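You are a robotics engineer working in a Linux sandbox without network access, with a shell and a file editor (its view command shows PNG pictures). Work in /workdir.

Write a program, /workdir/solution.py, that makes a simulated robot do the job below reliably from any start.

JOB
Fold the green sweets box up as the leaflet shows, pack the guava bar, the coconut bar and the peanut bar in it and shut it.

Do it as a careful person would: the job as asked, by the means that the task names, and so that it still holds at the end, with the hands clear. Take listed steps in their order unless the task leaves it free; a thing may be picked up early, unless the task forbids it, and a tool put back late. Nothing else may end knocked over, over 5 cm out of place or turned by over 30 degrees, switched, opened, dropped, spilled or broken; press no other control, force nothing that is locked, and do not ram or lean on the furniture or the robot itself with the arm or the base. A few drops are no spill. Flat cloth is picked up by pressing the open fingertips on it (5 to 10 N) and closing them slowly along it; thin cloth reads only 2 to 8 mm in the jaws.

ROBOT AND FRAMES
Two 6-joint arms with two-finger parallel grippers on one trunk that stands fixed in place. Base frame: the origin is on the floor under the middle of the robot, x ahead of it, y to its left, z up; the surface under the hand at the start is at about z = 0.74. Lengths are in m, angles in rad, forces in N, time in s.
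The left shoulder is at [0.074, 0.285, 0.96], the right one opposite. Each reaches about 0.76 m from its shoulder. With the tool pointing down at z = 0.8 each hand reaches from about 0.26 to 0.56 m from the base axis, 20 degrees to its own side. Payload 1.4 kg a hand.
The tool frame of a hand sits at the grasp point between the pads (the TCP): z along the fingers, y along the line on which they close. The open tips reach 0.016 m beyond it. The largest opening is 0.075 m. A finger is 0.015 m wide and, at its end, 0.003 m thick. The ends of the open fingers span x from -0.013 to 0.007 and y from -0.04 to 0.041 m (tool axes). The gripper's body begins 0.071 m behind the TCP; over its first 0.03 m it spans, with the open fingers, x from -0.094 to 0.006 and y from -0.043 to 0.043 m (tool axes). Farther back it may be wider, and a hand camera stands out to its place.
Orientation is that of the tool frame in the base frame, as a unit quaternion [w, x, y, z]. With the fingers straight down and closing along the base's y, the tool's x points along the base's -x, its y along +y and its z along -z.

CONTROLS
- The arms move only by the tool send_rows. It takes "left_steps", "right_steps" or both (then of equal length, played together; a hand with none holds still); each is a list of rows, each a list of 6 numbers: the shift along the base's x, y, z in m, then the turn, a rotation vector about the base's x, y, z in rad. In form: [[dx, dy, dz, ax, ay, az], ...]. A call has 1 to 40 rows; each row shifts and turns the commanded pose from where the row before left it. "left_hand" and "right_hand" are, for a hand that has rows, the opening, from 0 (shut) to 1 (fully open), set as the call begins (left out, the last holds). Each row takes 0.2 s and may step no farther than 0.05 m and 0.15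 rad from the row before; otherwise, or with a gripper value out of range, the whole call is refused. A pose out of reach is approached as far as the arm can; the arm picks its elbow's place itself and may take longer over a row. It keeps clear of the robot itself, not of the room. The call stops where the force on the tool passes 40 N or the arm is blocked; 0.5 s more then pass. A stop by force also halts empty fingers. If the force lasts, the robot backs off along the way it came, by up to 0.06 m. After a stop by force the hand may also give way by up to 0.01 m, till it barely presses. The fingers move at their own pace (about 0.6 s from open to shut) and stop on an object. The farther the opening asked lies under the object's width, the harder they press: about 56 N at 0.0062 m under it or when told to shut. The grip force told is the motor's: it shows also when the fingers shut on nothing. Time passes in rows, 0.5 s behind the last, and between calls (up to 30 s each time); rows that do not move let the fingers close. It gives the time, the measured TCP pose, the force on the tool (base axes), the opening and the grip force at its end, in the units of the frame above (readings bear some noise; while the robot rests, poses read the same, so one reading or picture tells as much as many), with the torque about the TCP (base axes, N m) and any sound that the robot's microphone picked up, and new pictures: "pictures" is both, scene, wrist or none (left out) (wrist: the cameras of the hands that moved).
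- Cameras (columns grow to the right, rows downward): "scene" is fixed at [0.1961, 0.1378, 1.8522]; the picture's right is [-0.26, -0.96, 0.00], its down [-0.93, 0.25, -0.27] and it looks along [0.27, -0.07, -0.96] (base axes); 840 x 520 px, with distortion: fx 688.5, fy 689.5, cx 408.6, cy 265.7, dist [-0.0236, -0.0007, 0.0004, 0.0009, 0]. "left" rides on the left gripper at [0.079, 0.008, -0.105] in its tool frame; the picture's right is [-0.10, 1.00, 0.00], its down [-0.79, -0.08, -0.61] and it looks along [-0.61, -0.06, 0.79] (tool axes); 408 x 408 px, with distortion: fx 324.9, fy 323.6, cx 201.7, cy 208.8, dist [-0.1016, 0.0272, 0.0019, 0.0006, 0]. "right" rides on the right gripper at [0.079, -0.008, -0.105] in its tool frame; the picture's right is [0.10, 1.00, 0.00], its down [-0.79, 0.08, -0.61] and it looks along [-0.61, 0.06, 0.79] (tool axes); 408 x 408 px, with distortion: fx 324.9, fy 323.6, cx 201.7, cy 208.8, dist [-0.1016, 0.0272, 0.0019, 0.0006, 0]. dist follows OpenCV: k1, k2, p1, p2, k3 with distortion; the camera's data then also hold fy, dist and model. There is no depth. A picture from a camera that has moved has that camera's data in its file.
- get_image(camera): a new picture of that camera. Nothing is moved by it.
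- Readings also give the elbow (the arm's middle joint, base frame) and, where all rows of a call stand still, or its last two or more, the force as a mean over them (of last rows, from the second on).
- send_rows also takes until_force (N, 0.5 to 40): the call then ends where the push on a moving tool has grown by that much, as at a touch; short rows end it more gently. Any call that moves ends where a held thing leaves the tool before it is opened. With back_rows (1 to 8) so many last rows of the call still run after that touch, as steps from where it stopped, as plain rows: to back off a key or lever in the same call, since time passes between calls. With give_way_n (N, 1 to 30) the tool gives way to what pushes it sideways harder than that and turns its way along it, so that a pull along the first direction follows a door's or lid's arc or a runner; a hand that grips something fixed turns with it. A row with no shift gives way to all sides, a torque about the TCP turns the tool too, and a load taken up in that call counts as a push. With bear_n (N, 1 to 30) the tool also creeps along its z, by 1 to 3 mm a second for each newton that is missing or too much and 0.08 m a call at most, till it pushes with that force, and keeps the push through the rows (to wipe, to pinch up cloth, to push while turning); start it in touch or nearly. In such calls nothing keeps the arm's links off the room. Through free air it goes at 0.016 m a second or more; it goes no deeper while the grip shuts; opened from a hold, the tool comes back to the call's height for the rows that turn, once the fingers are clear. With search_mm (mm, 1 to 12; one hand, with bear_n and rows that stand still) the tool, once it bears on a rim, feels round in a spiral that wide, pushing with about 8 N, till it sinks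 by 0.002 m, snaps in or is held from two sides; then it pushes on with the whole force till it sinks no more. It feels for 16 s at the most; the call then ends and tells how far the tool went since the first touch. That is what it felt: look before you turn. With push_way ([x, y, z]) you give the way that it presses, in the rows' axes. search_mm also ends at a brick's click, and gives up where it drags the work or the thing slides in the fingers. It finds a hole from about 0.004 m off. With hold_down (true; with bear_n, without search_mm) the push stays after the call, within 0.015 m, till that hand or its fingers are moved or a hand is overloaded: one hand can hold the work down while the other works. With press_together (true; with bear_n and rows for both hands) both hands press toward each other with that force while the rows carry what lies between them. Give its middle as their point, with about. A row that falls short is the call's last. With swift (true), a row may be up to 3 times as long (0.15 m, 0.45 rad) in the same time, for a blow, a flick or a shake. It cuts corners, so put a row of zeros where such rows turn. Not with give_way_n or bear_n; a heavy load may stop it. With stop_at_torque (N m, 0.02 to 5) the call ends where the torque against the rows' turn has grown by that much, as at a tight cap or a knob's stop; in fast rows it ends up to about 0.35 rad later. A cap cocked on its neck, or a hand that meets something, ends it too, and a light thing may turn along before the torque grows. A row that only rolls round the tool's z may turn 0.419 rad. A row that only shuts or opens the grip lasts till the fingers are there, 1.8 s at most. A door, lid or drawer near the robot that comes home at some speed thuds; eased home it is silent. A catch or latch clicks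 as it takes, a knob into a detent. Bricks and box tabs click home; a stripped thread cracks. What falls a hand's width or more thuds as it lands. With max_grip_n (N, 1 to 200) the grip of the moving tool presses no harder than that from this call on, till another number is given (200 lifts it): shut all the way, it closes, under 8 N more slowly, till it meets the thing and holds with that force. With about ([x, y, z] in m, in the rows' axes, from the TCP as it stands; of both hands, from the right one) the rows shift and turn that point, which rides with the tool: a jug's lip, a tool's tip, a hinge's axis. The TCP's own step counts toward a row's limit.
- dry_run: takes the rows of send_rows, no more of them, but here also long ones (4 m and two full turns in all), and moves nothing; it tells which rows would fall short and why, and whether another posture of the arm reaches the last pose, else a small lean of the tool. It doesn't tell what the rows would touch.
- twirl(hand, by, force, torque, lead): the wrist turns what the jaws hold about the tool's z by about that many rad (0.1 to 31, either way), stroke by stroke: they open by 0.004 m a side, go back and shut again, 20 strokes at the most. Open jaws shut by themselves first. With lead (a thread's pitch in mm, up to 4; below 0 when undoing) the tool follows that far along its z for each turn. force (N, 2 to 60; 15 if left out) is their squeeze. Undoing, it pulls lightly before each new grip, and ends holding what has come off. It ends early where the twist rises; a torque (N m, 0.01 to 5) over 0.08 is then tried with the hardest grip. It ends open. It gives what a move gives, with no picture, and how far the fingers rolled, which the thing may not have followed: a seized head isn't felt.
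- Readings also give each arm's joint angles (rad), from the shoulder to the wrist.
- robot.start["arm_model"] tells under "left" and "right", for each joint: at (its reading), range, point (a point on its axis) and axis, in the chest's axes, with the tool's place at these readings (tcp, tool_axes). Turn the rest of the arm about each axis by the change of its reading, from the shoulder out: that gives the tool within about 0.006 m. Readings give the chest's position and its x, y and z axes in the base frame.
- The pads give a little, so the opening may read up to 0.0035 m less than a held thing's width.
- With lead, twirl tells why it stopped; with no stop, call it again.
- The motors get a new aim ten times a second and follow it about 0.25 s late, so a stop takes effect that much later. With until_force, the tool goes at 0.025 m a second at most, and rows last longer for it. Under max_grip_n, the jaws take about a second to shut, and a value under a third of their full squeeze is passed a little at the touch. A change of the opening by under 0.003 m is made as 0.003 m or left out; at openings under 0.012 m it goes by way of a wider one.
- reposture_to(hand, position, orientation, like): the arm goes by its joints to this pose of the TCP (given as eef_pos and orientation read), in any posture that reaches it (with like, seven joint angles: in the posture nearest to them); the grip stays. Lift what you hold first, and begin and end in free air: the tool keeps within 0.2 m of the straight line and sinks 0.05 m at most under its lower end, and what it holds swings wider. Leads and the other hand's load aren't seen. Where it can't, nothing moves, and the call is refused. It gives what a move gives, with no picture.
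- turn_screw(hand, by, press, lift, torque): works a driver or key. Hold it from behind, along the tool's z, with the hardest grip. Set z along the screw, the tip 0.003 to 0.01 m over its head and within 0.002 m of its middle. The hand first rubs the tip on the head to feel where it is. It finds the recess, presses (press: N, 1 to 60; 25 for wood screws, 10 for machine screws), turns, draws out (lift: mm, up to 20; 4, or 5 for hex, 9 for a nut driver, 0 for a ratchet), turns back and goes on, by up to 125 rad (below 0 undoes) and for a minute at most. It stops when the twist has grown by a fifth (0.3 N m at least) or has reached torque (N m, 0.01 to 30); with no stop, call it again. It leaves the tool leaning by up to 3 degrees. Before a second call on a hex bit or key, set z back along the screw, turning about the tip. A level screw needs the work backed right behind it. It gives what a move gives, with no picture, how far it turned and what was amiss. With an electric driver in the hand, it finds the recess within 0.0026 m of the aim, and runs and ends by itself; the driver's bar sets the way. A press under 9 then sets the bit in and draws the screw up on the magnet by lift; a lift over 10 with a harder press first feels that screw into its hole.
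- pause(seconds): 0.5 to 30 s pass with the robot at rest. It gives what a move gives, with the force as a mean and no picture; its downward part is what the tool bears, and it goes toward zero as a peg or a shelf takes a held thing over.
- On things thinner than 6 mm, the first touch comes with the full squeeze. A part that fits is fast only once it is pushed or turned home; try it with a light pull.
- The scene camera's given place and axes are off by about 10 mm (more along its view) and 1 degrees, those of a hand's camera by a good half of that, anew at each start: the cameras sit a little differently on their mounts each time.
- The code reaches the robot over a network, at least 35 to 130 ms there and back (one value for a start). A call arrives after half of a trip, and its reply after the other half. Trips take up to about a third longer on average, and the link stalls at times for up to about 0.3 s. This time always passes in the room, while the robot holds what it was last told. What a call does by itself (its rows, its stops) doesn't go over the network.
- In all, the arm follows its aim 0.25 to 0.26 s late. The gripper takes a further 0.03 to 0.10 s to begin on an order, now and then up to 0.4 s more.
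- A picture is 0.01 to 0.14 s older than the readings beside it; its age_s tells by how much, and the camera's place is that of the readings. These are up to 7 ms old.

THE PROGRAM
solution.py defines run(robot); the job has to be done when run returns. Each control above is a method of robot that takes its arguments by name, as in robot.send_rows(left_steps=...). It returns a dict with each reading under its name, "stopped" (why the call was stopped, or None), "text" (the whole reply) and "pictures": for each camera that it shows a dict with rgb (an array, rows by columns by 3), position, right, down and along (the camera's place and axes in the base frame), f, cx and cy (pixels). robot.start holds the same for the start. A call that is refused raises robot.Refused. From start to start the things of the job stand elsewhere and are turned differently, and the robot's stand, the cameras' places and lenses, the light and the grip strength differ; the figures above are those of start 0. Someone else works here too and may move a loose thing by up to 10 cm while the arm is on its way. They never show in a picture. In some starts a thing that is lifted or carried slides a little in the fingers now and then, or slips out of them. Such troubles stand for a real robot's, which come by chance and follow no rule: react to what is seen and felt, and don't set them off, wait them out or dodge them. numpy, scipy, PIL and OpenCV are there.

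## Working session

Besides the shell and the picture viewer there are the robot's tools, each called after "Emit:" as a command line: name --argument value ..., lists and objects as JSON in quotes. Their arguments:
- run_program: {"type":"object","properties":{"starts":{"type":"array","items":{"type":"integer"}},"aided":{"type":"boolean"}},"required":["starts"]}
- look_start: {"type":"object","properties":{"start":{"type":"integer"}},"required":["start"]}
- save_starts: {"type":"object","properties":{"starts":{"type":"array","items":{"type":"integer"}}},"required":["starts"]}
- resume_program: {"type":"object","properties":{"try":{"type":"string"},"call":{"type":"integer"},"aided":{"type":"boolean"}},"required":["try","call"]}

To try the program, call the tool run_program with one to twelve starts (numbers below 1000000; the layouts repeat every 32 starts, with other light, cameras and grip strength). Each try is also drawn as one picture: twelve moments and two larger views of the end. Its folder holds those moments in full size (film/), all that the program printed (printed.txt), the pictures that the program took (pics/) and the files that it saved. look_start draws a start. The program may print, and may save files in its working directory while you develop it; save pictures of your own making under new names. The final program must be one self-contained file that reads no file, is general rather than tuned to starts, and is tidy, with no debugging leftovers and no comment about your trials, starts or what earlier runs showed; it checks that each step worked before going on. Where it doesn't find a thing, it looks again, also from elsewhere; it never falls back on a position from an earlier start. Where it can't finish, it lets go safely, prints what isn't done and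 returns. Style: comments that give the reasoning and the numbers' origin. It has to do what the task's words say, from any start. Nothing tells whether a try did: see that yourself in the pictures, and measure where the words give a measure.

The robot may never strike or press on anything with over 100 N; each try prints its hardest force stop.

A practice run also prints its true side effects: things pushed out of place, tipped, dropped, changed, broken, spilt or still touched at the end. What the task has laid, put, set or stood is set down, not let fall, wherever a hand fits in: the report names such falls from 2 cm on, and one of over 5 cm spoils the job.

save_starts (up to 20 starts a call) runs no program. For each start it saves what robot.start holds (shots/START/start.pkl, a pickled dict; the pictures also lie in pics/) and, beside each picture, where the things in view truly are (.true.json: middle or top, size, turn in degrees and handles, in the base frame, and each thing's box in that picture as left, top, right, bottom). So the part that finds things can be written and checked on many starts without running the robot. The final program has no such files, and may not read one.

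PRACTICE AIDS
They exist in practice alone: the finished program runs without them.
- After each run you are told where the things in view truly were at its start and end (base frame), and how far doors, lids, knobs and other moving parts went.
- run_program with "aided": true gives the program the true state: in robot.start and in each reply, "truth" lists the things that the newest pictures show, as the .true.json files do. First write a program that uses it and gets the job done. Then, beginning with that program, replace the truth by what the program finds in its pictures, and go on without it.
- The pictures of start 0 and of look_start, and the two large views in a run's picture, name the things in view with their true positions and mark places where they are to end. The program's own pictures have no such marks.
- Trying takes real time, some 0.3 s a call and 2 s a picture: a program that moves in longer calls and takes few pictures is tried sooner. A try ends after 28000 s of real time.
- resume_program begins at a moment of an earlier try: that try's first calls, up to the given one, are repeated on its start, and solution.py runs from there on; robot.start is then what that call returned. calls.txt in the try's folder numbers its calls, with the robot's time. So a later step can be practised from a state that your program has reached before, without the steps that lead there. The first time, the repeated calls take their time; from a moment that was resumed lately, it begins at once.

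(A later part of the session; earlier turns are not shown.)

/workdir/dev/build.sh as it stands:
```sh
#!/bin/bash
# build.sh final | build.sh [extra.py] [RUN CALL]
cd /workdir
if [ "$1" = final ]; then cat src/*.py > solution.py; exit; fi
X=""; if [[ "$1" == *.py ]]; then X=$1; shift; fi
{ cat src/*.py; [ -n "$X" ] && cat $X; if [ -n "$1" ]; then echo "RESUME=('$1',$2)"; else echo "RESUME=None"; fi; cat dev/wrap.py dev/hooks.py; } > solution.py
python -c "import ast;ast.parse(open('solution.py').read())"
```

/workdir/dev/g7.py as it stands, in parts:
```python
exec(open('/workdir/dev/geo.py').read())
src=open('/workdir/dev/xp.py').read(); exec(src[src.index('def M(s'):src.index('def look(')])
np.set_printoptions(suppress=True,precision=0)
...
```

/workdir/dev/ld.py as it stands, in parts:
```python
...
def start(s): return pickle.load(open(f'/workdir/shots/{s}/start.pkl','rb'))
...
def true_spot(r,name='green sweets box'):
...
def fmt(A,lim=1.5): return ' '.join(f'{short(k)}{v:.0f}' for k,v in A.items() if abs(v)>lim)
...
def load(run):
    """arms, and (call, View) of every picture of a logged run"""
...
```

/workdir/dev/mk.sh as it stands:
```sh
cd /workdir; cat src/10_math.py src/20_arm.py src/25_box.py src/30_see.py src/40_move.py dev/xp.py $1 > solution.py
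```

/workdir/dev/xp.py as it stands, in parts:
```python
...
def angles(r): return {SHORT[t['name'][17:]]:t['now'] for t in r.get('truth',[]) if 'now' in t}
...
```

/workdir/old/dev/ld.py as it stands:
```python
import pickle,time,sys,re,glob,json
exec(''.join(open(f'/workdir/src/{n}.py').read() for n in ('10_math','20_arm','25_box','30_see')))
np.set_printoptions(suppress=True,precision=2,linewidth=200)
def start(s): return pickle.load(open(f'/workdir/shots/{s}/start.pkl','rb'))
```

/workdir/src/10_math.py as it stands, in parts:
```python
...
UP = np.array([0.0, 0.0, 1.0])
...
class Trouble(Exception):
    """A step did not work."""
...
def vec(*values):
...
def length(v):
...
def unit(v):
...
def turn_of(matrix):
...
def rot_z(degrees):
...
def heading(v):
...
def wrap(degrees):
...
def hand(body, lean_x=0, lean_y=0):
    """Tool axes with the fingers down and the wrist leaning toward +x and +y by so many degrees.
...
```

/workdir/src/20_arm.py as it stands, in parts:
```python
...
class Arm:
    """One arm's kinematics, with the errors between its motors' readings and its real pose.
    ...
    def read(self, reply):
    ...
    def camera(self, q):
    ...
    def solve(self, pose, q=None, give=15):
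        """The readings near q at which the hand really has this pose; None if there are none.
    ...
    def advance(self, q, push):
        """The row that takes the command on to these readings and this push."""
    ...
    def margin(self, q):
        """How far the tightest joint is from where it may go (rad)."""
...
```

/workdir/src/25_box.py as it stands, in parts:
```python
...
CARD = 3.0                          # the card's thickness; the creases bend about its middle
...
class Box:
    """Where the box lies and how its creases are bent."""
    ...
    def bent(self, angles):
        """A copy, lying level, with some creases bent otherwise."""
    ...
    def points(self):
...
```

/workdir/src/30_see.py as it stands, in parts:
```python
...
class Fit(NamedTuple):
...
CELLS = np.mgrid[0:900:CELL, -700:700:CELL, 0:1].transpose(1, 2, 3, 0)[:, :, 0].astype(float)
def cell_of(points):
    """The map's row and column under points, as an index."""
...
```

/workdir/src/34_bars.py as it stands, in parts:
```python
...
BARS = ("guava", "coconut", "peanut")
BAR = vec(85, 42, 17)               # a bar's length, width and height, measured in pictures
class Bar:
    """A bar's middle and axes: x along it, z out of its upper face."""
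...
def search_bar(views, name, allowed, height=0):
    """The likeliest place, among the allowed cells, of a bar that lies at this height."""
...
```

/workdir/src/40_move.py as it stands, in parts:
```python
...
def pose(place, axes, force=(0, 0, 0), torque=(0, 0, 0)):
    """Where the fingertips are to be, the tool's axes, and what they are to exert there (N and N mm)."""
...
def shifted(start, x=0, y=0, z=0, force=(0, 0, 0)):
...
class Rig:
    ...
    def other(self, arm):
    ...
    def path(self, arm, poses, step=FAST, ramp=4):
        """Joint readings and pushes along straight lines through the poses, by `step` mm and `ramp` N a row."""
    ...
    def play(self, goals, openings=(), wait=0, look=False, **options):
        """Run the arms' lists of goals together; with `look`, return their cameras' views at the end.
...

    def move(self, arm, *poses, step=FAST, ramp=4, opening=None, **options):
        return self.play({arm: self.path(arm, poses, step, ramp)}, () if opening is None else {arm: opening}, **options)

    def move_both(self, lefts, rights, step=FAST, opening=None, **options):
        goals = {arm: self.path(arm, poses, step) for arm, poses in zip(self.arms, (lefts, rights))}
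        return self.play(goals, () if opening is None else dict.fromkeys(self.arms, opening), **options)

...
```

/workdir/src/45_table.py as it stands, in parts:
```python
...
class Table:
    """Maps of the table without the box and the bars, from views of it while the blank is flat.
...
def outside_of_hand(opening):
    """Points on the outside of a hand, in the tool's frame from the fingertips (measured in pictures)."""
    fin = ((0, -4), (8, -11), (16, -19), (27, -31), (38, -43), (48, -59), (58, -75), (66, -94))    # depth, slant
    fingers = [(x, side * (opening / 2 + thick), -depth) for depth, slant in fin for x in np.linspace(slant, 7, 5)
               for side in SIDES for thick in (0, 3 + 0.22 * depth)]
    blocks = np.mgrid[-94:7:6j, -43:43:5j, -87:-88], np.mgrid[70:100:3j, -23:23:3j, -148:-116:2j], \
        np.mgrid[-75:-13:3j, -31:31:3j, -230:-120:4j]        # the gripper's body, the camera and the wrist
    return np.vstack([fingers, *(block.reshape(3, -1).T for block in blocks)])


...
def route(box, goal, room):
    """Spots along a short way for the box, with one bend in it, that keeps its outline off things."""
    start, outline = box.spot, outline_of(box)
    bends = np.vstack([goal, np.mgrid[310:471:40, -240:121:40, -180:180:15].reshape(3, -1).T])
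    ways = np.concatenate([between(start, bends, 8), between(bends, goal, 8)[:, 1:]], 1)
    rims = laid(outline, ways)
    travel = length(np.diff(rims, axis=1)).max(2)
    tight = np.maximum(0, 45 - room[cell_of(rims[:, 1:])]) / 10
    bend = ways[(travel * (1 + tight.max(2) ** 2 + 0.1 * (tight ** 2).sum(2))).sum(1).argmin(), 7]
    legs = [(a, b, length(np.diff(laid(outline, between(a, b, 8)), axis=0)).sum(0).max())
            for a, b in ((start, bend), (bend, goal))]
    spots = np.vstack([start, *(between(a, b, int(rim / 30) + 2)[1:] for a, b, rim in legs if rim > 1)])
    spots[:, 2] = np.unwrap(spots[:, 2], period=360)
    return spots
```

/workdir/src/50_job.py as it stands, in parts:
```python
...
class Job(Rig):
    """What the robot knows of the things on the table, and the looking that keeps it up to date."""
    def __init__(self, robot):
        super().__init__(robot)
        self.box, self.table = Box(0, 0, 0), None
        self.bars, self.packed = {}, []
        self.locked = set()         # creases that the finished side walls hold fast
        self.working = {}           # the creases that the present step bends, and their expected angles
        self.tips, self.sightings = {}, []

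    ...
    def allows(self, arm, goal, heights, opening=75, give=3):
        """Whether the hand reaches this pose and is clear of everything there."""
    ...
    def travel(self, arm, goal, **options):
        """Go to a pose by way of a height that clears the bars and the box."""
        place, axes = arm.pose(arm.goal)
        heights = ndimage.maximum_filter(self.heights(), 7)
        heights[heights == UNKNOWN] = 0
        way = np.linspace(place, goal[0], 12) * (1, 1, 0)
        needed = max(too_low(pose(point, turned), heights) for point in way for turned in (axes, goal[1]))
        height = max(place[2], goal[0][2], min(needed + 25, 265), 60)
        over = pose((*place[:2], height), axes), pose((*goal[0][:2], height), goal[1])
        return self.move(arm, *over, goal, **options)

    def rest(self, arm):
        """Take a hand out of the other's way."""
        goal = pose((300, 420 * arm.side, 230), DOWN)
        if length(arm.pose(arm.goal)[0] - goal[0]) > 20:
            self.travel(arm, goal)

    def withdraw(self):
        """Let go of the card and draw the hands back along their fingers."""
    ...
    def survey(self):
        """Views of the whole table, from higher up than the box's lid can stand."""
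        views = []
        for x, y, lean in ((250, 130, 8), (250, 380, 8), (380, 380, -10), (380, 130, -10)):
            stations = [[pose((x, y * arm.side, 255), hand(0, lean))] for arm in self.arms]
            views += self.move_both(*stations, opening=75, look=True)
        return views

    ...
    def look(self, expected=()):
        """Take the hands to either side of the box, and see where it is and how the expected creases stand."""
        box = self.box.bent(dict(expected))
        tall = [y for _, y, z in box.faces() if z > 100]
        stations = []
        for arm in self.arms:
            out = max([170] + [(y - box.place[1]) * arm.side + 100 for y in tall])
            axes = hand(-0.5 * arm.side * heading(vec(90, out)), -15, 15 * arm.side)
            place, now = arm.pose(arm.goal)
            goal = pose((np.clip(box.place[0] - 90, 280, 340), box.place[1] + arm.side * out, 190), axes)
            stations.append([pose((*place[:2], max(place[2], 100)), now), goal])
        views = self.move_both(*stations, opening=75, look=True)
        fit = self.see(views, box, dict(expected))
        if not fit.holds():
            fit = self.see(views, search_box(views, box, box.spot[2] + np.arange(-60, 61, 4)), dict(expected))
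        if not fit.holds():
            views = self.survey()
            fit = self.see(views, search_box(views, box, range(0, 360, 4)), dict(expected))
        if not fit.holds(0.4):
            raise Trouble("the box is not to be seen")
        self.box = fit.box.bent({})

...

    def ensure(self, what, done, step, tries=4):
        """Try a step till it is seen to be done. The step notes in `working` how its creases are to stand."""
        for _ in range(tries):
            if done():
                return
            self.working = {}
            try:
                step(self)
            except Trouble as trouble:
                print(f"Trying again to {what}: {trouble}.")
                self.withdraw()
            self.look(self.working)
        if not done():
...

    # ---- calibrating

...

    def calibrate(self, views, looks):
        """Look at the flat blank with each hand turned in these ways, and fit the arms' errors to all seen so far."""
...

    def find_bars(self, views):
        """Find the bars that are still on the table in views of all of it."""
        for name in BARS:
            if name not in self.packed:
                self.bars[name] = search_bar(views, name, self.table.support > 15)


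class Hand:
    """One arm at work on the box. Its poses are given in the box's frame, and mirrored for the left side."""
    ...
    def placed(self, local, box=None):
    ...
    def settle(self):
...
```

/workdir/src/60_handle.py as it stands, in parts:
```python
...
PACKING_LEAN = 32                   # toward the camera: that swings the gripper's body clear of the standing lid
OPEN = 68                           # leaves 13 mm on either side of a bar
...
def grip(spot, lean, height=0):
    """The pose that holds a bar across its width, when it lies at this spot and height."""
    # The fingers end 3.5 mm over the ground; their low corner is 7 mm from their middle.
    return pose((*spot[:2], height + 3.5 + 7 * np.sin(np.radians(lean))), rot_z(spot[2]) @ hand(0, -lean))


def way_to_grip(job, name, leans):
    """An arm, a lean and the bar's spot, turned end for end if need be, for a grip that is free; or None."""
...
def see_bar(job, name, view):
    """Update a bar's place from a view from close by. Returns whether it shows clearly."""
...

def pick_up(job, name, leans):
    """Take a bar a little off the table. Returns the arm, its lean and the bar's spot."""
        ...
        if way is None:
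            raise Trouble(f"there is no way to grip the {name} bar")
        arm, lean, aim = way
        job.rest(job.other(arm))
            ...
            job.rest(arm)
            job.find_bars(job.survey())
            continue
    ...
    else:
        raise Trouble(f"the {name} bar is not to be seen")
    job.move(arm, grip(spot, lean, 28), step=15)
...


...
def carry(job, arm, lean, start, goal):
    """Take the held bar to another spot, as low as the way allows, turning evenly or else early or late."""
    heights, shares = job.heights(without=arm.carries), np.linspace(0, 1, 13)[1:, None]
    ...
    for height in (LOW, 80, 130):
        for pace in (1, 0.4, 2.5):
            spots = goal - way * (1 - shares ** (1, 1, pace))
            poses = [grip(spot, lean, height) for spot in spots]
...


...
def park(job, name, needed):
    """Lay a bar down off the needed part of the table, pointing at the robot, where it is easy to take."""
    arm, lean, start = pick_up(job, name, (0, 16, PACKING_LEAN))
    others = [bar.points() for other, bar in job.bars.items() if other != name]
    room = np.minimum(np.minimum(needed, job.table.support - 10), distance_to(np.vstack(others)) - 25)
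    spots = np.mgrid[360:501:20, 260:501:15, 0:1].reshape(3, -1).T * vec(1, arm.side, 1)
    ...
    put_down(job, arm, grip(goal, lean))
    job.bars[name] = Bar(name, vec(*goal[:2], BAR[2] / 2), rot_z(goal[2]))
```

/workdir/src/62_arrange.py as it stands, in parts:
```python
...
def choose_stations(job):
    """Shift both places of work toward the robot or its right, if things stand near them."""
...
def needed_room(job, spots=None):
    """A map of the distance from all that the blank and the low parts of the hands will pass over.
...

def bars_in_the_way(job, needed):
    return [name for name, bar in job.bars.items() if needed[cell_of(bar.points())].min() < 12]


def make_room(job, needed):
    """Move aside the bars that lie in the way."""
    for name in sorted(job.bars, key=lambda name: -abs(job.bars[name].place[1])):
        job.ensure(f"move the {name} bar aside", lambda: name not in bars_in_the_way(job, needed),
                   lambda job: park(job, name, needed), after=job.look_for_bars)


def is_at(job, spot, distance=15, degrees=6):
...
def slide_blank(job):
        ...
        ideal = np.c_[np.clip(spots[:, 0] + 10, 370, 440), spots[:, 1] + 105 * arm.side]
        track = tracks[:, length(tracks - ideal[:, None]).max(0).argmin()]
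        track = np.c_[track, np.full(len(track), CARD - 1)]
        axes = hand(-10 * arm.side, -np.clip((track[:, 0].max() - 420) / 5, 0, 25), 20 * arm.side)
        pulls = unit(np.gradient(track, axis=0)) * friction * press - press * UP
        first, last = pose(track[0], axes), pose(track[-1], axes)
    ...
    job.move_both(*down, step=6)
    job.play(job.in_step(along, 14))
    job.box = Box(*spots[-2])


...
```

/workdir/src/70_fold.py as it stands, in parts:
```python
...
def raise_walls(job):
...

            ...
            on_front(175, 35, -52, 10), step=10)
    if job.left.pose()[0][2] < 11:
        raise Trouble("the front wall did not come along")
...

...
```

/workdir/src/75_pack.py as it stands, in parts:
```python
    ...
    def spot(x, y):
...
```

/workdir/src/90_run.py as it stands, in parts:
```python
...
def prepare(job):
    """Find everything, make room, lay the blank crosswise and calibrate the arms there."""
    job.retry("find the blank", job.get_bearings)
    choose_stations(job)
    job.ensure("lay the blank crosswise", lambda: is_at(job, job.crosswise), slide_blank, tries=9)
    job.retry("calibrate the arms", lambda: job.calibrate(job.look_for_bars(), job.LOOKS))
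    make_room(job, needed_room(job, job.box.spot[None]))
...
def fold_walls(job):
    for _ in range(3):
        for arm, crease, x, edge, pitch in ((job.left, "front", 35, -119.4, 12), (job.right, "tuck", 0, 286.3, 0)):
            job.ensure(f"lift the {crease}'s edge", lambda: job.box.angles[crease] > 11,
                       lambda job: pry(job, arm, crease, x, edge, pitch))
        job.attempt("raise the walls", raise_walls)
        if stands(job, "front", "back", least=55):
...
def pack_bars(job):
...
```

```bash
cd /workdir; python - <<'E'
def sub(p,a,b):
    s=open(p).read(); assert a in s,(p,a); open(p,'w').write(s.replace(a,b))
p='src/50_job.py'; s=open(p).read()
a=s.index('    def ensure('); b=s.index('    # ---- calibrating')
s=s[:a]+'''    def lock(self, side):
        """With a side's tabs home, all that it encloses stands square."""
        self.locked |= {"front", "back"} | {(name, side) for name in ("outer", "top", "inner", "front ear", "back ear")}
        self.box, self.working = self.box.bent(dict.fromkeys(self.locked, 90)), {}

    # ---- trying things

    def tried(self, what, step):
        """Run a step, and get the hands clear if it goes wrong. Returns whether it ran to its end."""
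        try:
            step(self)
            return True
        except Trouble as trouble:
            print(f"Trouble on the way to {what}: {trouble}.")
            self.withdraw()
            return False

    def attempt(self, what, step):
        """Run a step and see what has come of it. The step notes in `working` how its creases are to stand."""
        self.working = {}
        self.tried(what, step)
        self.look(self.working)
        self.working = {}

    def ensure(self, what, done, step, tries=4):
        """Attempt a step till it is seen to be done."""
        for _ in range(tries):
            if not done():
                self.attempt(what, step)
        if not done():
            raise Trouble(f"it did not work to {what}")

    def retry(self, what, step):
        if not any(self.tried(what, step) for _ in range(3)):
            raise Trouble(f"it did not work to {what}")

'''+s[b:]
s=s.replace('''    def find_bars(self, views):
        """Find the bars that are still on the table in views of all of it."""
        for name in BARS:
            if name not in self.packed:
                self.bars[name] = search_bar(views, name, self.table.support > 15)
''','''    def find_bars(self, views=None):
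        """Find the bars that are not yet packed, in views of the whole table."""
        views = views or self.survey()
        for name in BARS:
            if name not in self.packed:
                self.bars[name] = search_bar(views, name, self.table.support > 15)
        return views
''')
s=s.replace('''        views = []
        for x, y, lean in''','''        views = []
        self.move_both(*([self.risen(arm, 200)] for arm in self.arms))
        for x, y, lean in''')
s=s.replace('''            place, now = arm.pose(arm.goal)
            goal = pose((np.clip''','''            goal = pose((np.clip''').replace('''[pose((*place[:2], max(place[2], 100)), now), goal]''','''[self.risen(arm, 100), goal]''')
s=s.replace('''    def rest(self, arm):''','''    def risen(self, arm, height):
        place, axes = arm.pose(arm.goal)
        return pose((*place[:2], max(place[2], height)), axes)

    def rest(self, arm):''')
s=s.replace('''        self.box, self.table = Box(0, 0, 0), None
''','''        self.box, self.table = Box(0, 0, 0), None
        self.crosswise = self.lengthwise = None     # the spots at which the box is worked on
''')
open(p,'w').write(s)
sub('src/40_move.py','''step=FAST, opening=None, **options):
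        goals = {arm: self.path(arm, poses, step) for''','''step=FAST, ramp=4, opening=None, **options):
        goals = {arm: self.path(arm, poses, step, ramp) for''')
sub('src/45_table.py','int(rim / 30) + 2','int(rim / 15) + 2')
sub('src/62_arrange.py','job.play(job.in_step(along, 14))','job.move_both(*along, step=20, ramp=8)        # one row for each spot, so the hands keep in step')
sub('src/62_arrange.py','''        job.ensure(f"move the {name} bar aside", lambda: name not in bars_in_the_way(job, needed),
                   lambda job: park(job, name, needed), after=job.look_for_bars)
''','''        for _ in range(3):
            if needed[cell_of(job.bars[name].points())].min() < 12:
                if not job.tried(f"move the {name} bar aside", lambda job: park(job, name, needed)):
                    job.find_bars()
''')
sub('src/62_arrange.py','''def bars_in_the_way(job, needed):
    return [name for name, bar in job.bars.items() if needed[cell_of(bar.points())].min() < 12]


''','')
sub('src/60_handle.py','job.find_bars(job.survey())','job.find_bars()')
sub('src/60_handle.py','''    job.bars[name] = Bar(name, vec(*goal[:2], BAR[2] / 2), rot_z(goal[2]))
''','''    job.bars[name] = Bar(name, vec(*goal[:2], BAR[2] / 2), rot_z(goal[2]))
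    if not see_bar(job, name, job.move(arm, opening=OPEN, look=True)[0]):
        raise Trouble(f"the {name} bar is not where it was put")
''')
sub('src/90_run.py','job.retry("find the blank", job.get_bearings)','job.retry("find the blank", Job.get_bearings)')
sub('src/90_run.py','lambda: job.calibrate(job.look_for_bars(), job.LOOKS)','lambda job: job.calibrate(job.find_bars(), job.LOOKS)')
sub('src/90_run.py','job.look_for_bars()','job.find_bars()')
E
cat > dev/hooks.py <<'E'
def _hook(cls,name,after):
    f=getattr(cls,name) if cls else globals()[name]
    def g(*a,**k):
        r=f(*a,**k)
        if TAP.live: after(r,*a,**k)
        return r
    setattr(cls,name,g) if cls else globals().__setitem__(name,g)
def _n(v): return ','.join('%.0f'%u for u in v)
def _state(job):
    t=true_spot(TAP); e=job.box.spot
    s=f'{TAP.n} t{TAP.last["t"]:.0f} box {_n(e)}'
    if t is not None: s+=f' d({_n(np.r_[(e-t)[:2],wrap(e[2]-t[2])])})'
    s+=' | '+fmt({k:v for k,v in job.box.angles.items() if k not in job.locked},4)
    if TAP.A: s+=' | true '+fmt({k:v for k,v in TAP.A.items() if k not in job.locked or abs(v-90)>4},4)
    return s
_hook(Job,'attempt',lambda r,job,what,step:print(what[:22],_state(job)))
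_hook(Job,'calibrate',lambda r,job,*a:print('cal',_state(job),len(job.sightings[-1][1])))
def _bars(job):
    return ' '.join(f'{n[0]}({_n(b.spot)})'+(f'd({_n((b.spot-t)[:2])})' if (t:=true_spot(TAP,n+" bar")) is not None else '') for n,b in job.bars.items())
_hook(Job,'find_bars',lambda r,job,*a:print(TAP.n,'bars',_bars(job)))
_hook(None,'choose_stations',lambda r,job:print('W',job.crosswise))
_hook(None,'park',lambda r,job,name,needed:print(TAP.n,'parked',name,_bars(job)))
E
cat > dev/t4.py <<'E'
exec(open('/workdir/dev/ld.py').read())
class R0:
    def __init__(s,st): s.start=st
for s in range(32):
    job=Job(R0(start(s))); T=json.load(open(f'shots/{s}/pics/000_scene.true.json'))['things']
    job.table=Table.__new__(Table); job.table.room=job.table.support=np.full(CELLS.shape[:2],200.)
    for t in T:
        if t['name']=='green sweets box': job.box=Box(t['centre'][0]*1000,t['centre'][1]*1000,t['yaw'])
        elif t['name'].endswith(' bar'): job.bars[t['name'][:-4]]=Bar(t['name'][:-4],vec(*t['centre'][:2],0)*1000+UP*8.5,rot_z(t['yaw']))
    choose_stations(job); t0=time.time(); spots=route(job.box,job.crosswise,job.table.room); nd=needed_room(job,spots); out=[]
    for n,b in job.bars.items():
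        w=way_to_grip(job,n,(0,16,32)); p=way_to_grip(job,n,(32,))
        out.append(f"{n[0]}{b.spot.round()}{'*' if nd[cell_of(b.points())].min()<12 else ''} {w and w[0].name[0]+str(w[1])} {'P' if p else '-'}")
    print(s,len(spots),*out,'%.1f'%(time.time()-t0),sep=' | ')
E
dev/build.sh; python dev/t4.py
```

```text
Traceback (most recent call last):
  File "/workdir/dev/t4.py", line 12, in <module>
    w=way_to_grip(job,n,(0,16,32)); p=way_to_grip(job,n,(32,))
  File "<string>", line 1217, in way_to_grip
  File "<string>", line 1217, in <genexpr>
  File "<string>", line 947, in allows
  File "<string>", line 881, in too_low
  File "<string>", line 871, in outside_of_hand
ValueError: negative dimensions are not allowed
```

```bash
cd /workdir; sed -i 's/-43:43:5j, -87:-88\]/-43:43:5j, -87:-86]/' src/45_table.py; dev/build.sh; python dev/t4.py
```

```text
0 | 23 | g[351. 144.  18.]* l0 P | c[ 343. -395.   85.]* r0 P | p[501.  91.  39.]* l0 P | 0.9
1 | 34 | g[ 289.   51. -112.]* l0 - | c[ 457. -449. -177.] r0 P | p[494. 129. 110.]* l0 P | 0.5
2 | 10 | g[298. 108.  88.]* r0 - | c[ 376. -434.  -35.]* r0 P | p[405. 198. -57.]* l0 P | 0.3
3 | 32 | g[497. 176. -38.]* l0 P | c[ 351. -364.   -8.]* r0 P | p[ 400.  282. -146.]* l0 P | 0.4
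4 | 15 | g[332. 271.  27.]* l0 P | c[ 363. -376.   83.]* r0 P | p[575. 133. 167.]* l16 P | 0.5
5 | 31 | g[353. 367. 133.] l0 P | c[ 392. -351.  106.]* r0 P | p[587. 345. -29.] l16 P | 0.5
6 | 19 | g[508. 461.  69.] l0 P | c[ 392. -285. -115.]* r0 P | p[405. 334. 137.] l0 P | 0.4
7 | 9 | g[472. 413. 133.] l0 P | c[ 419. -348.  -59.]* r0 P | p[445. 235.  89.]* l0 P | 0.5
8 | 24 | g[271. 224. 150.] l0 - | c[ 276. -314.   89.] r0 P | p[473. 197. -86.]* l0 P | 0.4
9 | 13 | g[ 425.  246. -108.]* l0 P | c[ 460. -382. -145.]* r0 P | p[550. 235. 171.] l16 P | 0.3
10 | 11 | g[326. 276. 139.]* l0 P | c[ 326. -363. -125.]* r0 P | p[458. 110.  64.]* l0 P | 0.3
11 | 46 | g[657. 295. -75.] None - | c[ 389. -316.   95.]* r0 P | p[ 467.  297. -136.]* l0 P | 0.5
12 | 25 | g[314.  75. 107.]* l0 P | c[ 399. -419.  130.]* r0 P | p[ 434.  284. -124.]* l0 P | 0.3
13 | 58 | g[327. 295.  75.]* l0 P | c[ 404. -253.  -81.]* r0 P | p[503. 389. 114.] l0 P | 0.4
14 | 29 | c[ 444. -407.  122.]* r0 P | p[597.  99.  -7.]* l32 P | 0.3
15 | 14 | g[429. 255. -56.]* l0 P | c[ 465. -351. -177.]* r0 P | p[536. 236. -78.]* l0 P | 0.3
16 | 8 | g[391. 406.  40.] l0 P | c[ 436. -365.   33.]* r0 P | p[ 416.  276. -117.]* l0 P | 0.3
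17 | 35 | g[ 415.  344. -132.] l0 P | c[ 385. -310.   76.]* r0 P | p[527. 275. -89.] l0 P | 0.3
18 | 18 | g[ 495.  383. -170.] l0 P | c[ 433. -299.  -72.]* r0 P | p[ 459.  253. -132.]* l0 P | 0.3
19 | 6 | g[243. 183. 176.]* r0 - | c[ 350. -376.   84.]* r0 P | p[383. 284.  40.]* l0 P | 0.3
20 | 18 | g[396. 278. 142.]* l0 P | c[ 444. -359.  152.]* r0 P | p[647. 157. -88.] None - | 0.6
21 | 52 | g[ 295.   26. -142.]* l0 - | c[ 431. -466.  173.] r0 P | p[ 390.  193. -109.]* l0 P | 0.3
22 | 8 | g[451. 253. -19.]* l0 P | c[ 563. -205.  164.]* r16 P | p[460. 421. 161.] l0 P | 0.3
23 | 15 | g[359. 366. 167.] l0 P | c[ 366. -320.   66.]* r0 P | p[359. 221.  78.]* l0 P | 0.3
24 | 19 | g[328. 247.  72.]* l0 P | c[ 287. -346.  122.]* r0 P | p[524. 349.   8.] l0 P | 0.3
25 | 15 | g[493. 378. -41.] l0 P | c[ 600. -365. -114.] r32 P | p[471. 245. 170.]* l0 P | 0.4
26 | 35 | g[477. 248.  17.]* l0 P | c[ 468. -431.  -12.] r0 P | p[ 613.  249. -141.] l32 P | 0.3
27 | 11 | g[420. 273.  74.]* l0 P | c[ 414. -363.  -17.]* r0 P | p[594. 249.  51.] l16 P | 0.3
28 | 17 | g[374. 338. 146.] l0 P | c[ 477. -406.   12.]* r0 P | p[398. 141.  73.]* l0 P | 0.3
29 | 29 | g[426.  93. -13.]* l0 P | c[ 266. -376.  171.]* r0 - | 0.2
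30 | 29 | g[456. 324. 105.]* l0 P | c[ 390. -431. -174.] r0 P | p[607. 174. -13.]* l32 P | 0.3
31 | 29 | g[ 304.  312. -119.] l0 P | c[ 344. -374.  -72.]* r0 P | p[454. 212. -44.]* l0 P | 0.3
```

```bash
cd /workdir; python - <<'E'
def sub(p,a,b):
    s=open(p).read(); assert a in s,(p,a); open(p,'w').write(s.replace(a,b))
sub('src/60_handle.py','''def pick_up(job''','''def draw_nearer(job, name):
    """Drag a bar that the fingers cannot get round toward the robot, with a fingertip on its top."""
    bar, heights = job.bars[name], job.heights(without=name)
    arm = job.left if bar.place[1] > 0 else job.right
    plane = heading(bar.place - arm.points[0])
    turns = (rot_z(plane) @ hand(body * arm.side, -lean) for lean in (25, 35, 45, 52) for body in (-70, 70))
    axes = next((axes for axes in turns if all(job.allows(arm, pose(bar.place + UP * height, axes), heights, 0)
                                               for height in (8, 60))), None)
    if axes is None:
        raise Trouble(f"the {name} bar is out of reach")
    job.rest(job.other(arm))
    see_bar(job, name, job.travel(arm, pose(bar.place + UP * 60, axes), opening=0, look=True)[0])
    bar = job.bars[name]
    free = ndimage.distance_transform_edt(heights == 0)
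    way = max((rot_z(plane + bend) @ vec(-80, 0, 0) for bend in (0, -30, 30, -60, 60)),
              key=lambda way: min(free[cell_of(bar.points() + way)].min(), 6))
    top = pose(bar.place + UP * BAR[2] / 2, axes)
    job.move(arm, shifted(top, z=10), step=15)
    job.settle(arm)
    job.move(arm, shifted(top, force=-3 * UP), shifted(top, force=unit(way) * 2 - 3 * UP),
             shifted(top, *way, force=unit(way) * 2 - 3 * UP), shifted(top, *way[:2], 40), step=8)
    bar.place = bar.place + way


def pick_up(job''')
sub('src/60_handle.py','''            raise Trouble(f"there is no way to grip the {name} bar")
''','''            draw_nearer(job, name)
            job.find_bars()
            continue
''')
sub('src/60_handle.py','''f"the {name} bar is not to be seen"''','''f"the {name} bar cannot be gripped"''')
E
cat > dev/fake.py <<'E'
exec(open('/workdir/dev/ld.py').read())
class R0:
    def __init__(s,st): s.start=st
class Fake(Job):
    rows=0; calls=0; worst=9; give=0
    def play(s,goals,openings=(),wait=0,look=False,**o):
        s.calls+=1; s.rows+=max(map(len,goals.values()))+wait+3
        for a,g in goals.items():
            for q,p in g:
                a.advance(q,p); a.q=q.copy(); s.worst=min(s.worst,a.margin(q))
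                c=a.camera(q)[0]
                if c[0]<np.interp(c[2],(100,125,250),(200,165,100)): print('   camera',a.name,c)
        for a,w in dict(openings).items(): a.width={0:42 if o.get('max_grip_n')==5 else 7,60:70}.get(w,w)
        s.heard+='click click'
        return [None]
    def confirm(s,*a,**k): pass
    def path(s,arm,poses,*a,**k):
        g=Job.path(s,arm,poses,*a,**k)
        if poses: s.give=max(s.give,np.degrees(length(turn_of(arm.pose(g[-1][0])[1]@poses[-1][1].T))))
        return g
    def look(s,e=()):
        s.box=s.box.bent(dict(e)); s.see=lambda *a:Fit(s.box,999,0,0); Job.look(s,e)
    def attempt(s,what,step):
        s.rows=s.calls=s.give=0; s.worst=9; Job.attempt(s,what,step); print(f'{what[:16]}: {s.rows*.2:.0f}s m{s.worst:.2f} g{s.give:.0f}',end='; ')
    def find_bars(s,views=None): s.survey()
    def calibrate(s,*a): pass
see_bar=lambda *a:True
def look_into_box(job,arm,name):
    job.travel(arm, Hand(job,arm).placed(pose((0, -60, 110), hand(90, 0, -12)))); job.packed.append(name); del job.bars[name]
_dn=draw_nearer
src=open('/workdir/src/90_run.py').read(); exec(src)
def sim(s,shift):
    job=Fake(R0(start(s))); T=json.load(open(f'shots/{s}/pics/000_scene.true.json'))['things']
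    job.table=Table.__new__(Table); job.table.room=job.table.support=np.full(CELLS.shape[:2],200.)
    for t in T:
        if t['name']=='green sweets box': job.box=Box(t['centre'][0]*1000,t['centre'][1]*1000,t['yaw'])
        elif t['name'].endswith(' bar'): job.bars[t['name'][:-4]]=Bar(t['name'][:-4],vec(*t['centre'][:2],0)*1000+UP*8.5,rot_z(t['yaw']))
    if len(job.bars)<3: return
    job.crosswise,job.lengthwise=CROSSWISE+shift,LENGTHWISE+shift; job.survey()
    job.ensure("slide", lambda: is_at(job, job.crosswise), slide_blank, tries=9)
    return job
if __name__=='__main__':
  if sys.argv[1]=='all':
    for s in range(32):
        print(s,end=' ')
        try:
            job=sim(s,0)
            if job:
                job.box=Box(*LENGTHWISE,{'front':90,'back':90,'tuck':19}); job.lock(1); job.lock(-1); job.survey(); pack_bars(job)
        except Trouble as e: print('FAIL',e)
        print()
  else:
    for shift in ((0,0,0),(-40,-60,0),(-40,0,0)):
        job=sim(15,vec(*shift))
        for f in (fold_walls,fold_sides,pack_bars,shut_box): f(job)
        print()
E
sed -i 's/if job.left.pose()\[0\]\[2\] < 11:/if job.left.pose()[0][2] < 11:/' src/70_fold.py
sed -i 's/^src=open/_rw=open("\/workdir\/src\/70_fold.py").read(); exec(_rw.replace("< 11:","< -11:"))\nsrc=open/' dev/fake.py; python dev/fake.py one 2>&1 | tail -40
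```

```text
slide: 75s m0.00 g0; lift the front's: 19s m0.32 g0; lift the tuck's : 20s m0.36 g0; raise the walls: 54s m0.44 g0; set the box stra: 25s m0.00 g0; fold the ears in: 71s m0.00 g0; fold the ears in: 46s m0.19 g0; straighten the f: 9s m0.58 g0; fold a side wall: 48s m0.55 g0; fold a side wall: 48s m0.55 g0; pack the guava b: 29s m0.05 g0; pack the coconut: 31s m0.12 g0; pack the peanut : 31s m0.05 g0; fold a wing in: 39s m0.00 g3; fold a wing in: 39s m0.00 g1; shut the lid: 27s m0.56 g0; 
slide: 55s m0.00 g0; lift the front's: 19s m0.11 g0; lift the tuck's : 20s m0.58 g0; raise the walls: 54s m0.37 g0; set the box stra: 25s m0.02 g0; fold the ears in: 71s m0.02 g0; fold the ears in: 46s m0.02 g0; straighten the f: 9s m0.48 g0; fold a side wall: 48s m0.35 g0; fold a side wall: 48s m0.39 g0; pack the guava b: 29s m0.00 g0; pack the coconut: 32s m0.12 g0; pack the peanut : 31s m0.00 g0; fold a wing in: 39s m0.00 g3; fold a wing in: 39s m0.00 g9; shut the lid: 27s m0.48 g0; 
slide: 55s m0.00 g0; lift the front's: 19s m0.35 g0; lift the tuck's : 20s m0.44 g0; raise the walls: 54s m0.48 g0; set the box stra: 25s m0.00 g0; fold the ears in: 71s m0.00 g0; fold the ears in: 46s m0.13 g0; straighten the f: 9s m0.55 g0; fold a side wall: 48s m0.41 g0; fold a side wall: 48s m0.43 g0; pack the guava b: 29s m0.12 g0; pack the coconut: 31s m0.12 g0; pack the peanut : 31s m0.12 g0; fold a wing in: 39s m0.06 g0; fold a wing in: 39s m0.00 g2; shut the lid: 27s m0.61 g0; 
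```

```bash
cd /workdir; python dev/fake.py all 2>&1 | sed 's/pack the //g; s/ m[0-9.]* g0//g' | cut -c1-260 | tail -70
```

```text
0 slide: 81s; guava b: 29s; coconut: 31s; peanut : 31s; 
1 slide: 58s; slide: 11s; guava b: 32s; coconut: 31s; peanut : 29s; 
2 slide: 82s; guava b: 33s; coconut: 31s; peanut : 29s; 
3 slide: 75s; slide: 11s; guava b: 32s; coconut: 31s; peanut : 29s; 
4 slide: 78s; guava b: 29s; coconut: 31s; peanut : 31s; 
5 slide: 37s; slide: 9s; guava b: 32s; coconut: 31s; peanut : 32s; 
6 slide: 35s; guava b: 33s; coconut: 31s; peanut : 28s; 
7 slide: 57s; guava b: 32s; coconut: 31s; peanut : 29s; 
8 slide: 39s; slide: 9s; guava b: 49s; coconut: 34s; peanut : 29s; 
9 slide: 54s; guava b: 29s; coconut: 31s; peanut : 29s; 
10 slide: 74s; guava b: 29s; coconut: 31s; peanut : 31s; 
11 slide: 60s; slide: 13s; Trouble on the way to guava bar: the left hand cannot reach [657. 295. 255.].
guava b: 5s; Trouble on the way to guava bar: the left hand cannot reach [657. 295. 190.].
guava b: 5s; Trouble on the way to guava bar: the left hand cannot reach [657. 295. 190.].
guava b: 5s; Trouble on the way to guava bar: the left hand cannot reach [657. 295. 190.].
guava b: 5s; FAIL it did not work to guava bar

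12 slide: 78s; guava b: 32s; coconut: 31s; peanut : 29s; 
13 slide: 61s; slide: 14s; slide: 11s; guava b: 30s; coconut: 31s; peanut : 31s; 
14 
15 slide: 75s; guava b: 29s; coconut: 31s; peanut : 31s; 
16 slide: 53s; guava b: 32s; coconut: 31s; peanut : 29s; 
17 slide: 39s; slide: 11s; guava b: 30s; coconut: 31s; peanut : 32s; 
18 slide: 56s; guava b: 32s; coconut: 31s; peanut : 29s; 
19 Trouble on the way to move the guava bar aside: there is no way to carry the bar.
Trouble on the way to move the guava bar aside: there is no way to carry the bar.
Trouble on the way to move the guava bar aside: there is no way to carry the bar.
slide: 172s m0.00 g6; Trouble on the way to guava bar: there is no way to carry the bar.
guava b: 31s m0.00 g6; Trouble on the way to guava bar: there is no way to carry the bar.
guava b: 30s m0.00 g6; Trouble on the way to guava bar: there is no way to carry the bar.
guava b: 30s m0.00 g6; Trouble on the way to guava bar: there is no way to carry the bar.
guava b: 30s m0.00 g6; FAIL it did not work to guava bar

20 slide: 54s; guava b: 29s; coconut: 31s; Trouble on the way to peanut bar: the left hand cannot reach [647. 157. 190.].
peanut : 5s; Trouble on the way to peanut bar: the left hand cannot reach [647. 157. 190.].
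peanut : 5s; Trouble on the way to peanut bar: the left hand cannot reach [647. 157. 190.].
peanut : 5s; Trouble on the way to peanut bar: the left hand cannot reach [647. 157. 190.].
peanut : 5s; FAIL it did not work to peanut bar

21 Trouble on the way to slide: the left hand cannot reach [ 361. -207.   72.].
slide: 51s; Trouble on the way to slide: the left hand cannot reach [ 361. -207.   72.].
slide: 1s; Trouble on the way to slide: the left hand cannot reach [ 361. -207.   72.].
slide: 1s; Trouble on the way to slide: the left hand cannot reach [ 361. -207.   72.].
slide: 1s; Trouble on the way to slide: the left hand cannot reach [ 361. -207.   72.].
slide: 1s; Trouble on the way to slide: the left hand cannot reach [ 361. -207.   72.].
slide: 1s; Trouble on the way to slide: the left hand cannot reach [ 361. -207.   72.].
slide: 1s; Trouble on the way to slide: the left hand cannot reach [ 361. -207.   72.].
slide: 1s; Trouble on the way to slide: the left hand cannot reach [ 361. -207.   72.].
slide: 1s; FAIL it did not work to slide

22 slide: 56s; guava b: 29s; coconut: 31s; peanut : 31s; 
23 slide: 59s; guava b: 32s; coconut: 31s; peanut : 29s; 
24 slide: 56s; guava b: 29s; coconut: 31s; peanut : 31s; 
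25 slide: 33s; guava b: 32s; coconut: 32s; peanut : 29s; 
26 slide: 35s; slide: 11s; guava b: 29s; coconut: 32s; peanut : 30s; 
27 slide: 54s; guava b: 29s; coconut: 31s; peanut : 31s; 
28 slide: 58s; guava b: 30s; coconut: 31s; peanut : 31s; 
29 
30 slide: 58s; slide: 9s; guava b: 29s; coconut: 31s; peanut : 31s; 
31 slide: 57s; slide: 9s; guava b: 30s; coconut: 31s; peanut : 29s; 
```

```bash
cd /workdir; cat > dev/t5.py <<'E'
exec(open('/workdir/dev/ld.py').read())
a=Arm('left',start(21)); print(np.degrees(a.limits))
for lx,ly,body in ((0,20,-10),(-15,25,-30),(0,35,-30)):
  print(lx,ly,body)
  for x in range(580,270,-40):
    print(x,''.join('#' if all(a.solve((vec(x,y,z),hand(body,lx,ly)),give=3) is not None for z in (2,70)) else '.' for y in range(300,-300,-20)))
print('    '+''.join('|' if y%100==0 else ' ' for y in range(300,-300,-20)))
job=Job.__new__(Job); print(route(Box(401,-271,-36),CROSSWISE,np.full(CELLS.shape[:2],200.))[::5])
E
python dev/t5.py
```

```text
[[-144.  -84.    6.  -84.    6. -114.]
 [ 169.  114.  171.   84.  174.  114.]]
0 20 -10
580 ..............................
540 #########.....................
500 ###############...............
460 ###################...........
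420 ######################........
380 ########################......
340 ##########################....
300 ###########################...
-15 25 -30
580 ###############...............
540 ###################...........
500 ######################........
460 ########################......
420 ##########################....
380 ###########################...
340 ############################..
300 #############################.
0 35 -30
580 ..............................
540 ##############................
500 ###################...........
460 ######################........
420 #########################.....
380 ###########################...
340 ############################..
300 ##############################
    |    |    |    |    |    |    
[[ 401.  -271.   -36. ]
 [ 388.2 -233.2  -49.5]
 [ 375.5 -195.5  -63. ]
 [ 362.8 -157.8  -76.5]
 [ 350.  -120.   -90. ]
 [ 356.5  -97.4 -105. ]
 [ 362.9  -74.8 -120. ]
 [ 369.4  -52.3 -135. ]
 [ 375.8  -29.7 -150. ]
 [ 382.3   -7.1 -165. ]
 [ 388.7   15.5 -180. ]]
```

```bash
cd /workdir; python - <<'E'
def sub(p,a,b):
    s=open(p).read(); assert a in s,(p,a); open(p,'w').write(s.replace(a,b))
sub('src/50_job.py','''        height = max(place[2], goal[0][2], min(needed + 25, 265), 60)
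        over = pose((*place[:2], height), axes), pose((*goal[0][:2], height), goal[1])
        return self.move(arm, *over, goal, **options)''','''        height = np.clip(needed + 25, 60, 265)
        over = pose((*goal[0][:2], max(goal[0][2], height)), goal[1])
        return self.move(arm, self.risen(arm, height), over, goal, **options)''')
sub('src/62_arrange.py','''        track = tracks[:, length(tracks - ideal[:, None]).max(0).argmin()]
        track = np.c_[track, np.full(len(track), CARD - 1)]
        axes = hand(-10 * arm.side, -np.clip((track[:, 0].max() - 420) / 5, 0, 25), 20 * arm.side)
''','''        reach = length(tracks - arm.points[0, :2]).max(0)
        awkward = np.maximum(reach - 550, 0) + np.maximum(335 - tracks[..., 0].min(0), 0)
        best = (length(tracks - ideal[:, None]).max(0) + 3 * awkward).argmin()
        track = np.c_[tracks[:, best], np.full(len(spots), CARD - 1)]
        # The wrists lean apart, and toward their shoulders where the way is far.
        toward = unit(arm.points[0, :2] - track[:, :2].mean(0)) * np.clip((reach[best] - 430) / 5, 0, 28)
        axes = hand(-20 * arm.side, toward[0], (15 + 0.6 * abs(toward[1])) * arm.side)
''')
sub('src/60_handle.py','''        for pace in (1, 0.4, 2.5):
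            spots = goal - way * (1 - shares ** (1, 1, pace))''','''        for paces in ((1, 1, 1), (1, 1, 0.4), (1, 1, 2.5), (0.3, 1, 1), (0.3, 2.5, 2.5), (0.3, 3, 1)):
            spots = goal - way * (1 - shares ** paces)''')
sub('src/60_handle.py','turning evenly or else early or late."""','''along a line or else a curve."""''')
E
python dev/fake.py all 2>&1 | sed 's/pack the //g; s/ m[0-9.]* g0//g' | cut -c1-200 | grep -A3 -E "Troub|FAIL|camera|^(11|19|20|21) " | head -40
```

```text
11 slide: 58s; slide: 13s; guava b: 75s m0.00 g5; coconut: 31s; peanut : 28s; 
12 slide: 76s; guava b: 32s; coconut: 31s; peanut : 28s; 
13 slide: 59s; slide: 14s; slide: 11s; guava b: 29s; coconut: 31s; peanut : 31s; 
14 
--
19 Trouble on the way to move the guava bar aside: there is no way to carry the bar.
Trouble on the way to move the guava bar aside: there is no way to carry the bar.
Trouble on the way to move the guava bar aside: there is no way to carry the bar.
slide: 167s m0.00 g6; Trouble on the way to guava bar: there is no way to carry the bar.
guava b: 31s m0.00 g6; Trouble on the way to guava bar: there is no way to carry the bar.
guava b: 29s m0.00 g6; Trouble on the way to guava bar: there is no way to carry the bar.
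guava b: 29s m0.00 g6; Trouble on the way to guava bar: there is no way to carry the bar.
guava b: 29s m0.00 g6; FAIL it did not work to guava bar

20 slide: 53s; guava b: 29s; coconut: 31s; Traceback (most recent call last):
  File "/workdir/dev/fake.py", line 50, in <module>
    job.box=Box(*LENGTHWISE,{'front':90,'back':90,'tuck':19}); job.lock(1); job.lock(-1); job.survey(); pack_bars(job)
                                                                                                        ~~~~~~~~~^^^^^
```

```bash
cd /workdir; sed -i "s/    for s in range(32):/    for s in (map(int,sys.argv[2:]) if sys.argv[2:] else range(32)):/" dev/fake.py; python dev/fake.py all 20 2>&1 | tail -12; cat > dev/t5.py <<'E'
exec(open('/workdir/dev/ld.py').read())
st=start(19)
for nm in ('left','right'):
  a=Arm(nm,st)
  for yaw in (176,-4):
    for lean in (-16,0,16,32):
        for h in (0,28,60):
            g=grip(vec(243,183,yaw),lean,h); q=a.solve(g[:2],give=15)
            if h==28: print(nm,yaw,lean,None if q is None else (np.degrees(q),np.degrees(length(turn_of(a.pose(q)[1]@g[1].T))).round()),(g[0]+g[1]@a.bracket[0]))
E
python dev/t5.py
```

```text
    s.rows=s.calls=s.give=0; s.worst=9; Job.attempt(s,what,step); print(f'{what[:16]}: {s.rows*.2:.0f}s m{s.worst:.2f} g{s.give:.0f}',end='; ')
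                                        ~~~~~~~~~~~^^^^^^^^^^^^^
  File "<string>", line 1060, in attempt
  File "<string>", line 1050, in tried
  File "<string>", line 31, in in_place
  File "<string>", line 49, in <lambda>
  File "<string>", line 1701, in pack
  File "<string>", line 1325, in park
    return _nx.concatenate(arrs, 0, dtype=dtype, casting=casting)
           ~~~~~~~~~~~~~~~^^^^^^^^^^^^^^^^^^^^^^^^^^^^^^^^^^^^^^^
ValueError: need at least one array to concatenate
left 176 -16 (array([  61.7,    4.3,  163.8,    5.4,  111.8, -114. ]), np.float64(12.0)) [285.4 172.4 168.4]
left 176 0 None [321.9 169.9 153.1]
left 176 16 None [352.3 167.7 128.4]
left 176 32 None [374.1 166.2  96.1]
left -4 -16 (array([ 24.2,  28.8, 121.4,  44.1,  84.5,  19.4]), np.float64(0.0)) [200.6 193.6 168.4]
left -4 0 (array([ 27.9,  14.3, 136.7,  28.2,  90. ,  23.9]), np.float64(0.0)) [164.1 196.1 153.1]
left -4 16 (array([ 33.7,   1.3, 151.1,  12.6,  97.9,  28.7]), np.float64(0.0)) [133.7 198.3 128.4]
left -4 32 (array([ 42.4,  -8.2, 164.6,  -3.5, 109.3,  33.9]), np.float64(0.0)) [111.9 199.8  96.1]
right 176 -16 (array([ 79.5,  61.3,  58.2,  56.9, 105.9, -96.7]), np.float64(0.0)) [286.5 187.1 167.7]
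right 176 0 (array([  74. ,   62.8,   50.1,   65.3,   90. , -102. ]), np.float64(0.0)) [322.8 184.6 152.4]
right 176 16 (array([  68.4,   71.9,   30.6,   80.8,   74.7, -108.3]), np.float64(0.0)) [353.  182.5 127.7]
right 176 32 (array([  63.2,   74.1,   27.6,   84. ,   60.6, -114. ]), np.float64(6.0)) [374.7 180.9  95.6]
right -4 -16 None [199.5 178.9 167.7]
right -4 0 (array([64.7, 77.6, 20.5, 80.1, 90. , 68.7]), np.float64(0.0)) [163.2 181.4 152.4]
right -4 16 (array([ 70.1,  63.5,  47.2,  63. , 105.4,  73.5]), np.float64(0.0)) [133.  183.5 127.7]
right -4 32 (array([ 75.7,  59.3,  57.2,  55.3, 121.5,  77.9]), np.float64(0.0)) [111.3 185.1  95.6]
```

```bash
cd /workdir; python - <<'E'
def sub(p,a,b):
    s=open(p).read(); assert a in s,(p,a); open(p,'w').write(s.replace(a,b))
sub('src/60_handle.py','(0, 16, PACKING_LEAN)','(0, -16, 16, PACKING_LEAN)')
sub('src/60_handle.py','7 * np.sin(np.radians(lean))','7 * np.sin(np.radians(abs(lean)))')
sub('src/60_handle.py','''    others = [bar.points() for other, bar in job.bars.items() if other != name]
''','''    others = [job.box.points()] + [bar.points() for other, bar in job.bars.items() if other != name]
''')
sub('src/60_handle.py','''        for paces in ((1, 1, 1), (1, 1, 0.4), (1, 1, 2.5), (0.3, 1, 1), (0.3, 2.5, 2.5), (0.3, 3, 1)):''','''        for paces in ((1, 1, 1), (1, 1, 0.4), (1, 1, 2.5), (0.3, 1, 1), (0.3, 2.5, 2.5)):''')
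E
python dev/fake.py all 8 19 20 21 22 23 24 25 26 27 28 30 31 2>&1 | sed 's/pack the //g; s/ m[0-9.]* g0//g' | cut -c1-200 | tail -30; dev/build.sh
```

```text
8 slide: 38s; slide: 9s; guava b: 49s; coconut: 34s; peanut : 28s; 
19 slide: 74s; guava b: 32s; coconut: 31s; peanut : 28s; 
20 slide: 53s; guava b: 29s; coconut: 31s; peanut : 72s m0.00 g5; 
21 slide: 57s; slide: 13s; slide: 9s; guava b: 32s; coconut: 31s; peanut : 28s; 
22 slide: 54s; guava b: 29s; coconut: 31s; peanut : 31s; 
23 slide: 57s; guava b: 31s; coconut: 31s; peanut : 28s; 
24 slide: 54s; guava b: 29s; coconut: 31s; peanut : 31s; 
25 slide: 32s; guava b: 32s; coconut: 31s; peanut : 28s; 
26 slide: 34s; slide: 11s; guava b: 29s; coconut: 31s; peanut : 29s; 
27 slide: 52s; guava b: 29s; coconut: 31s; peanut : 31s; 
28 slide: 57s; guava b: 29s; coconut: 31s; peanut : 31s; 
30 slide: 57s; slide: 9s; guava b: 29s; coconut: 31s; peanut : 31s; 
31 slide: 55s; slide: 9s; guava b: 30s; coconut: 31s; peanut : 28s; 
```

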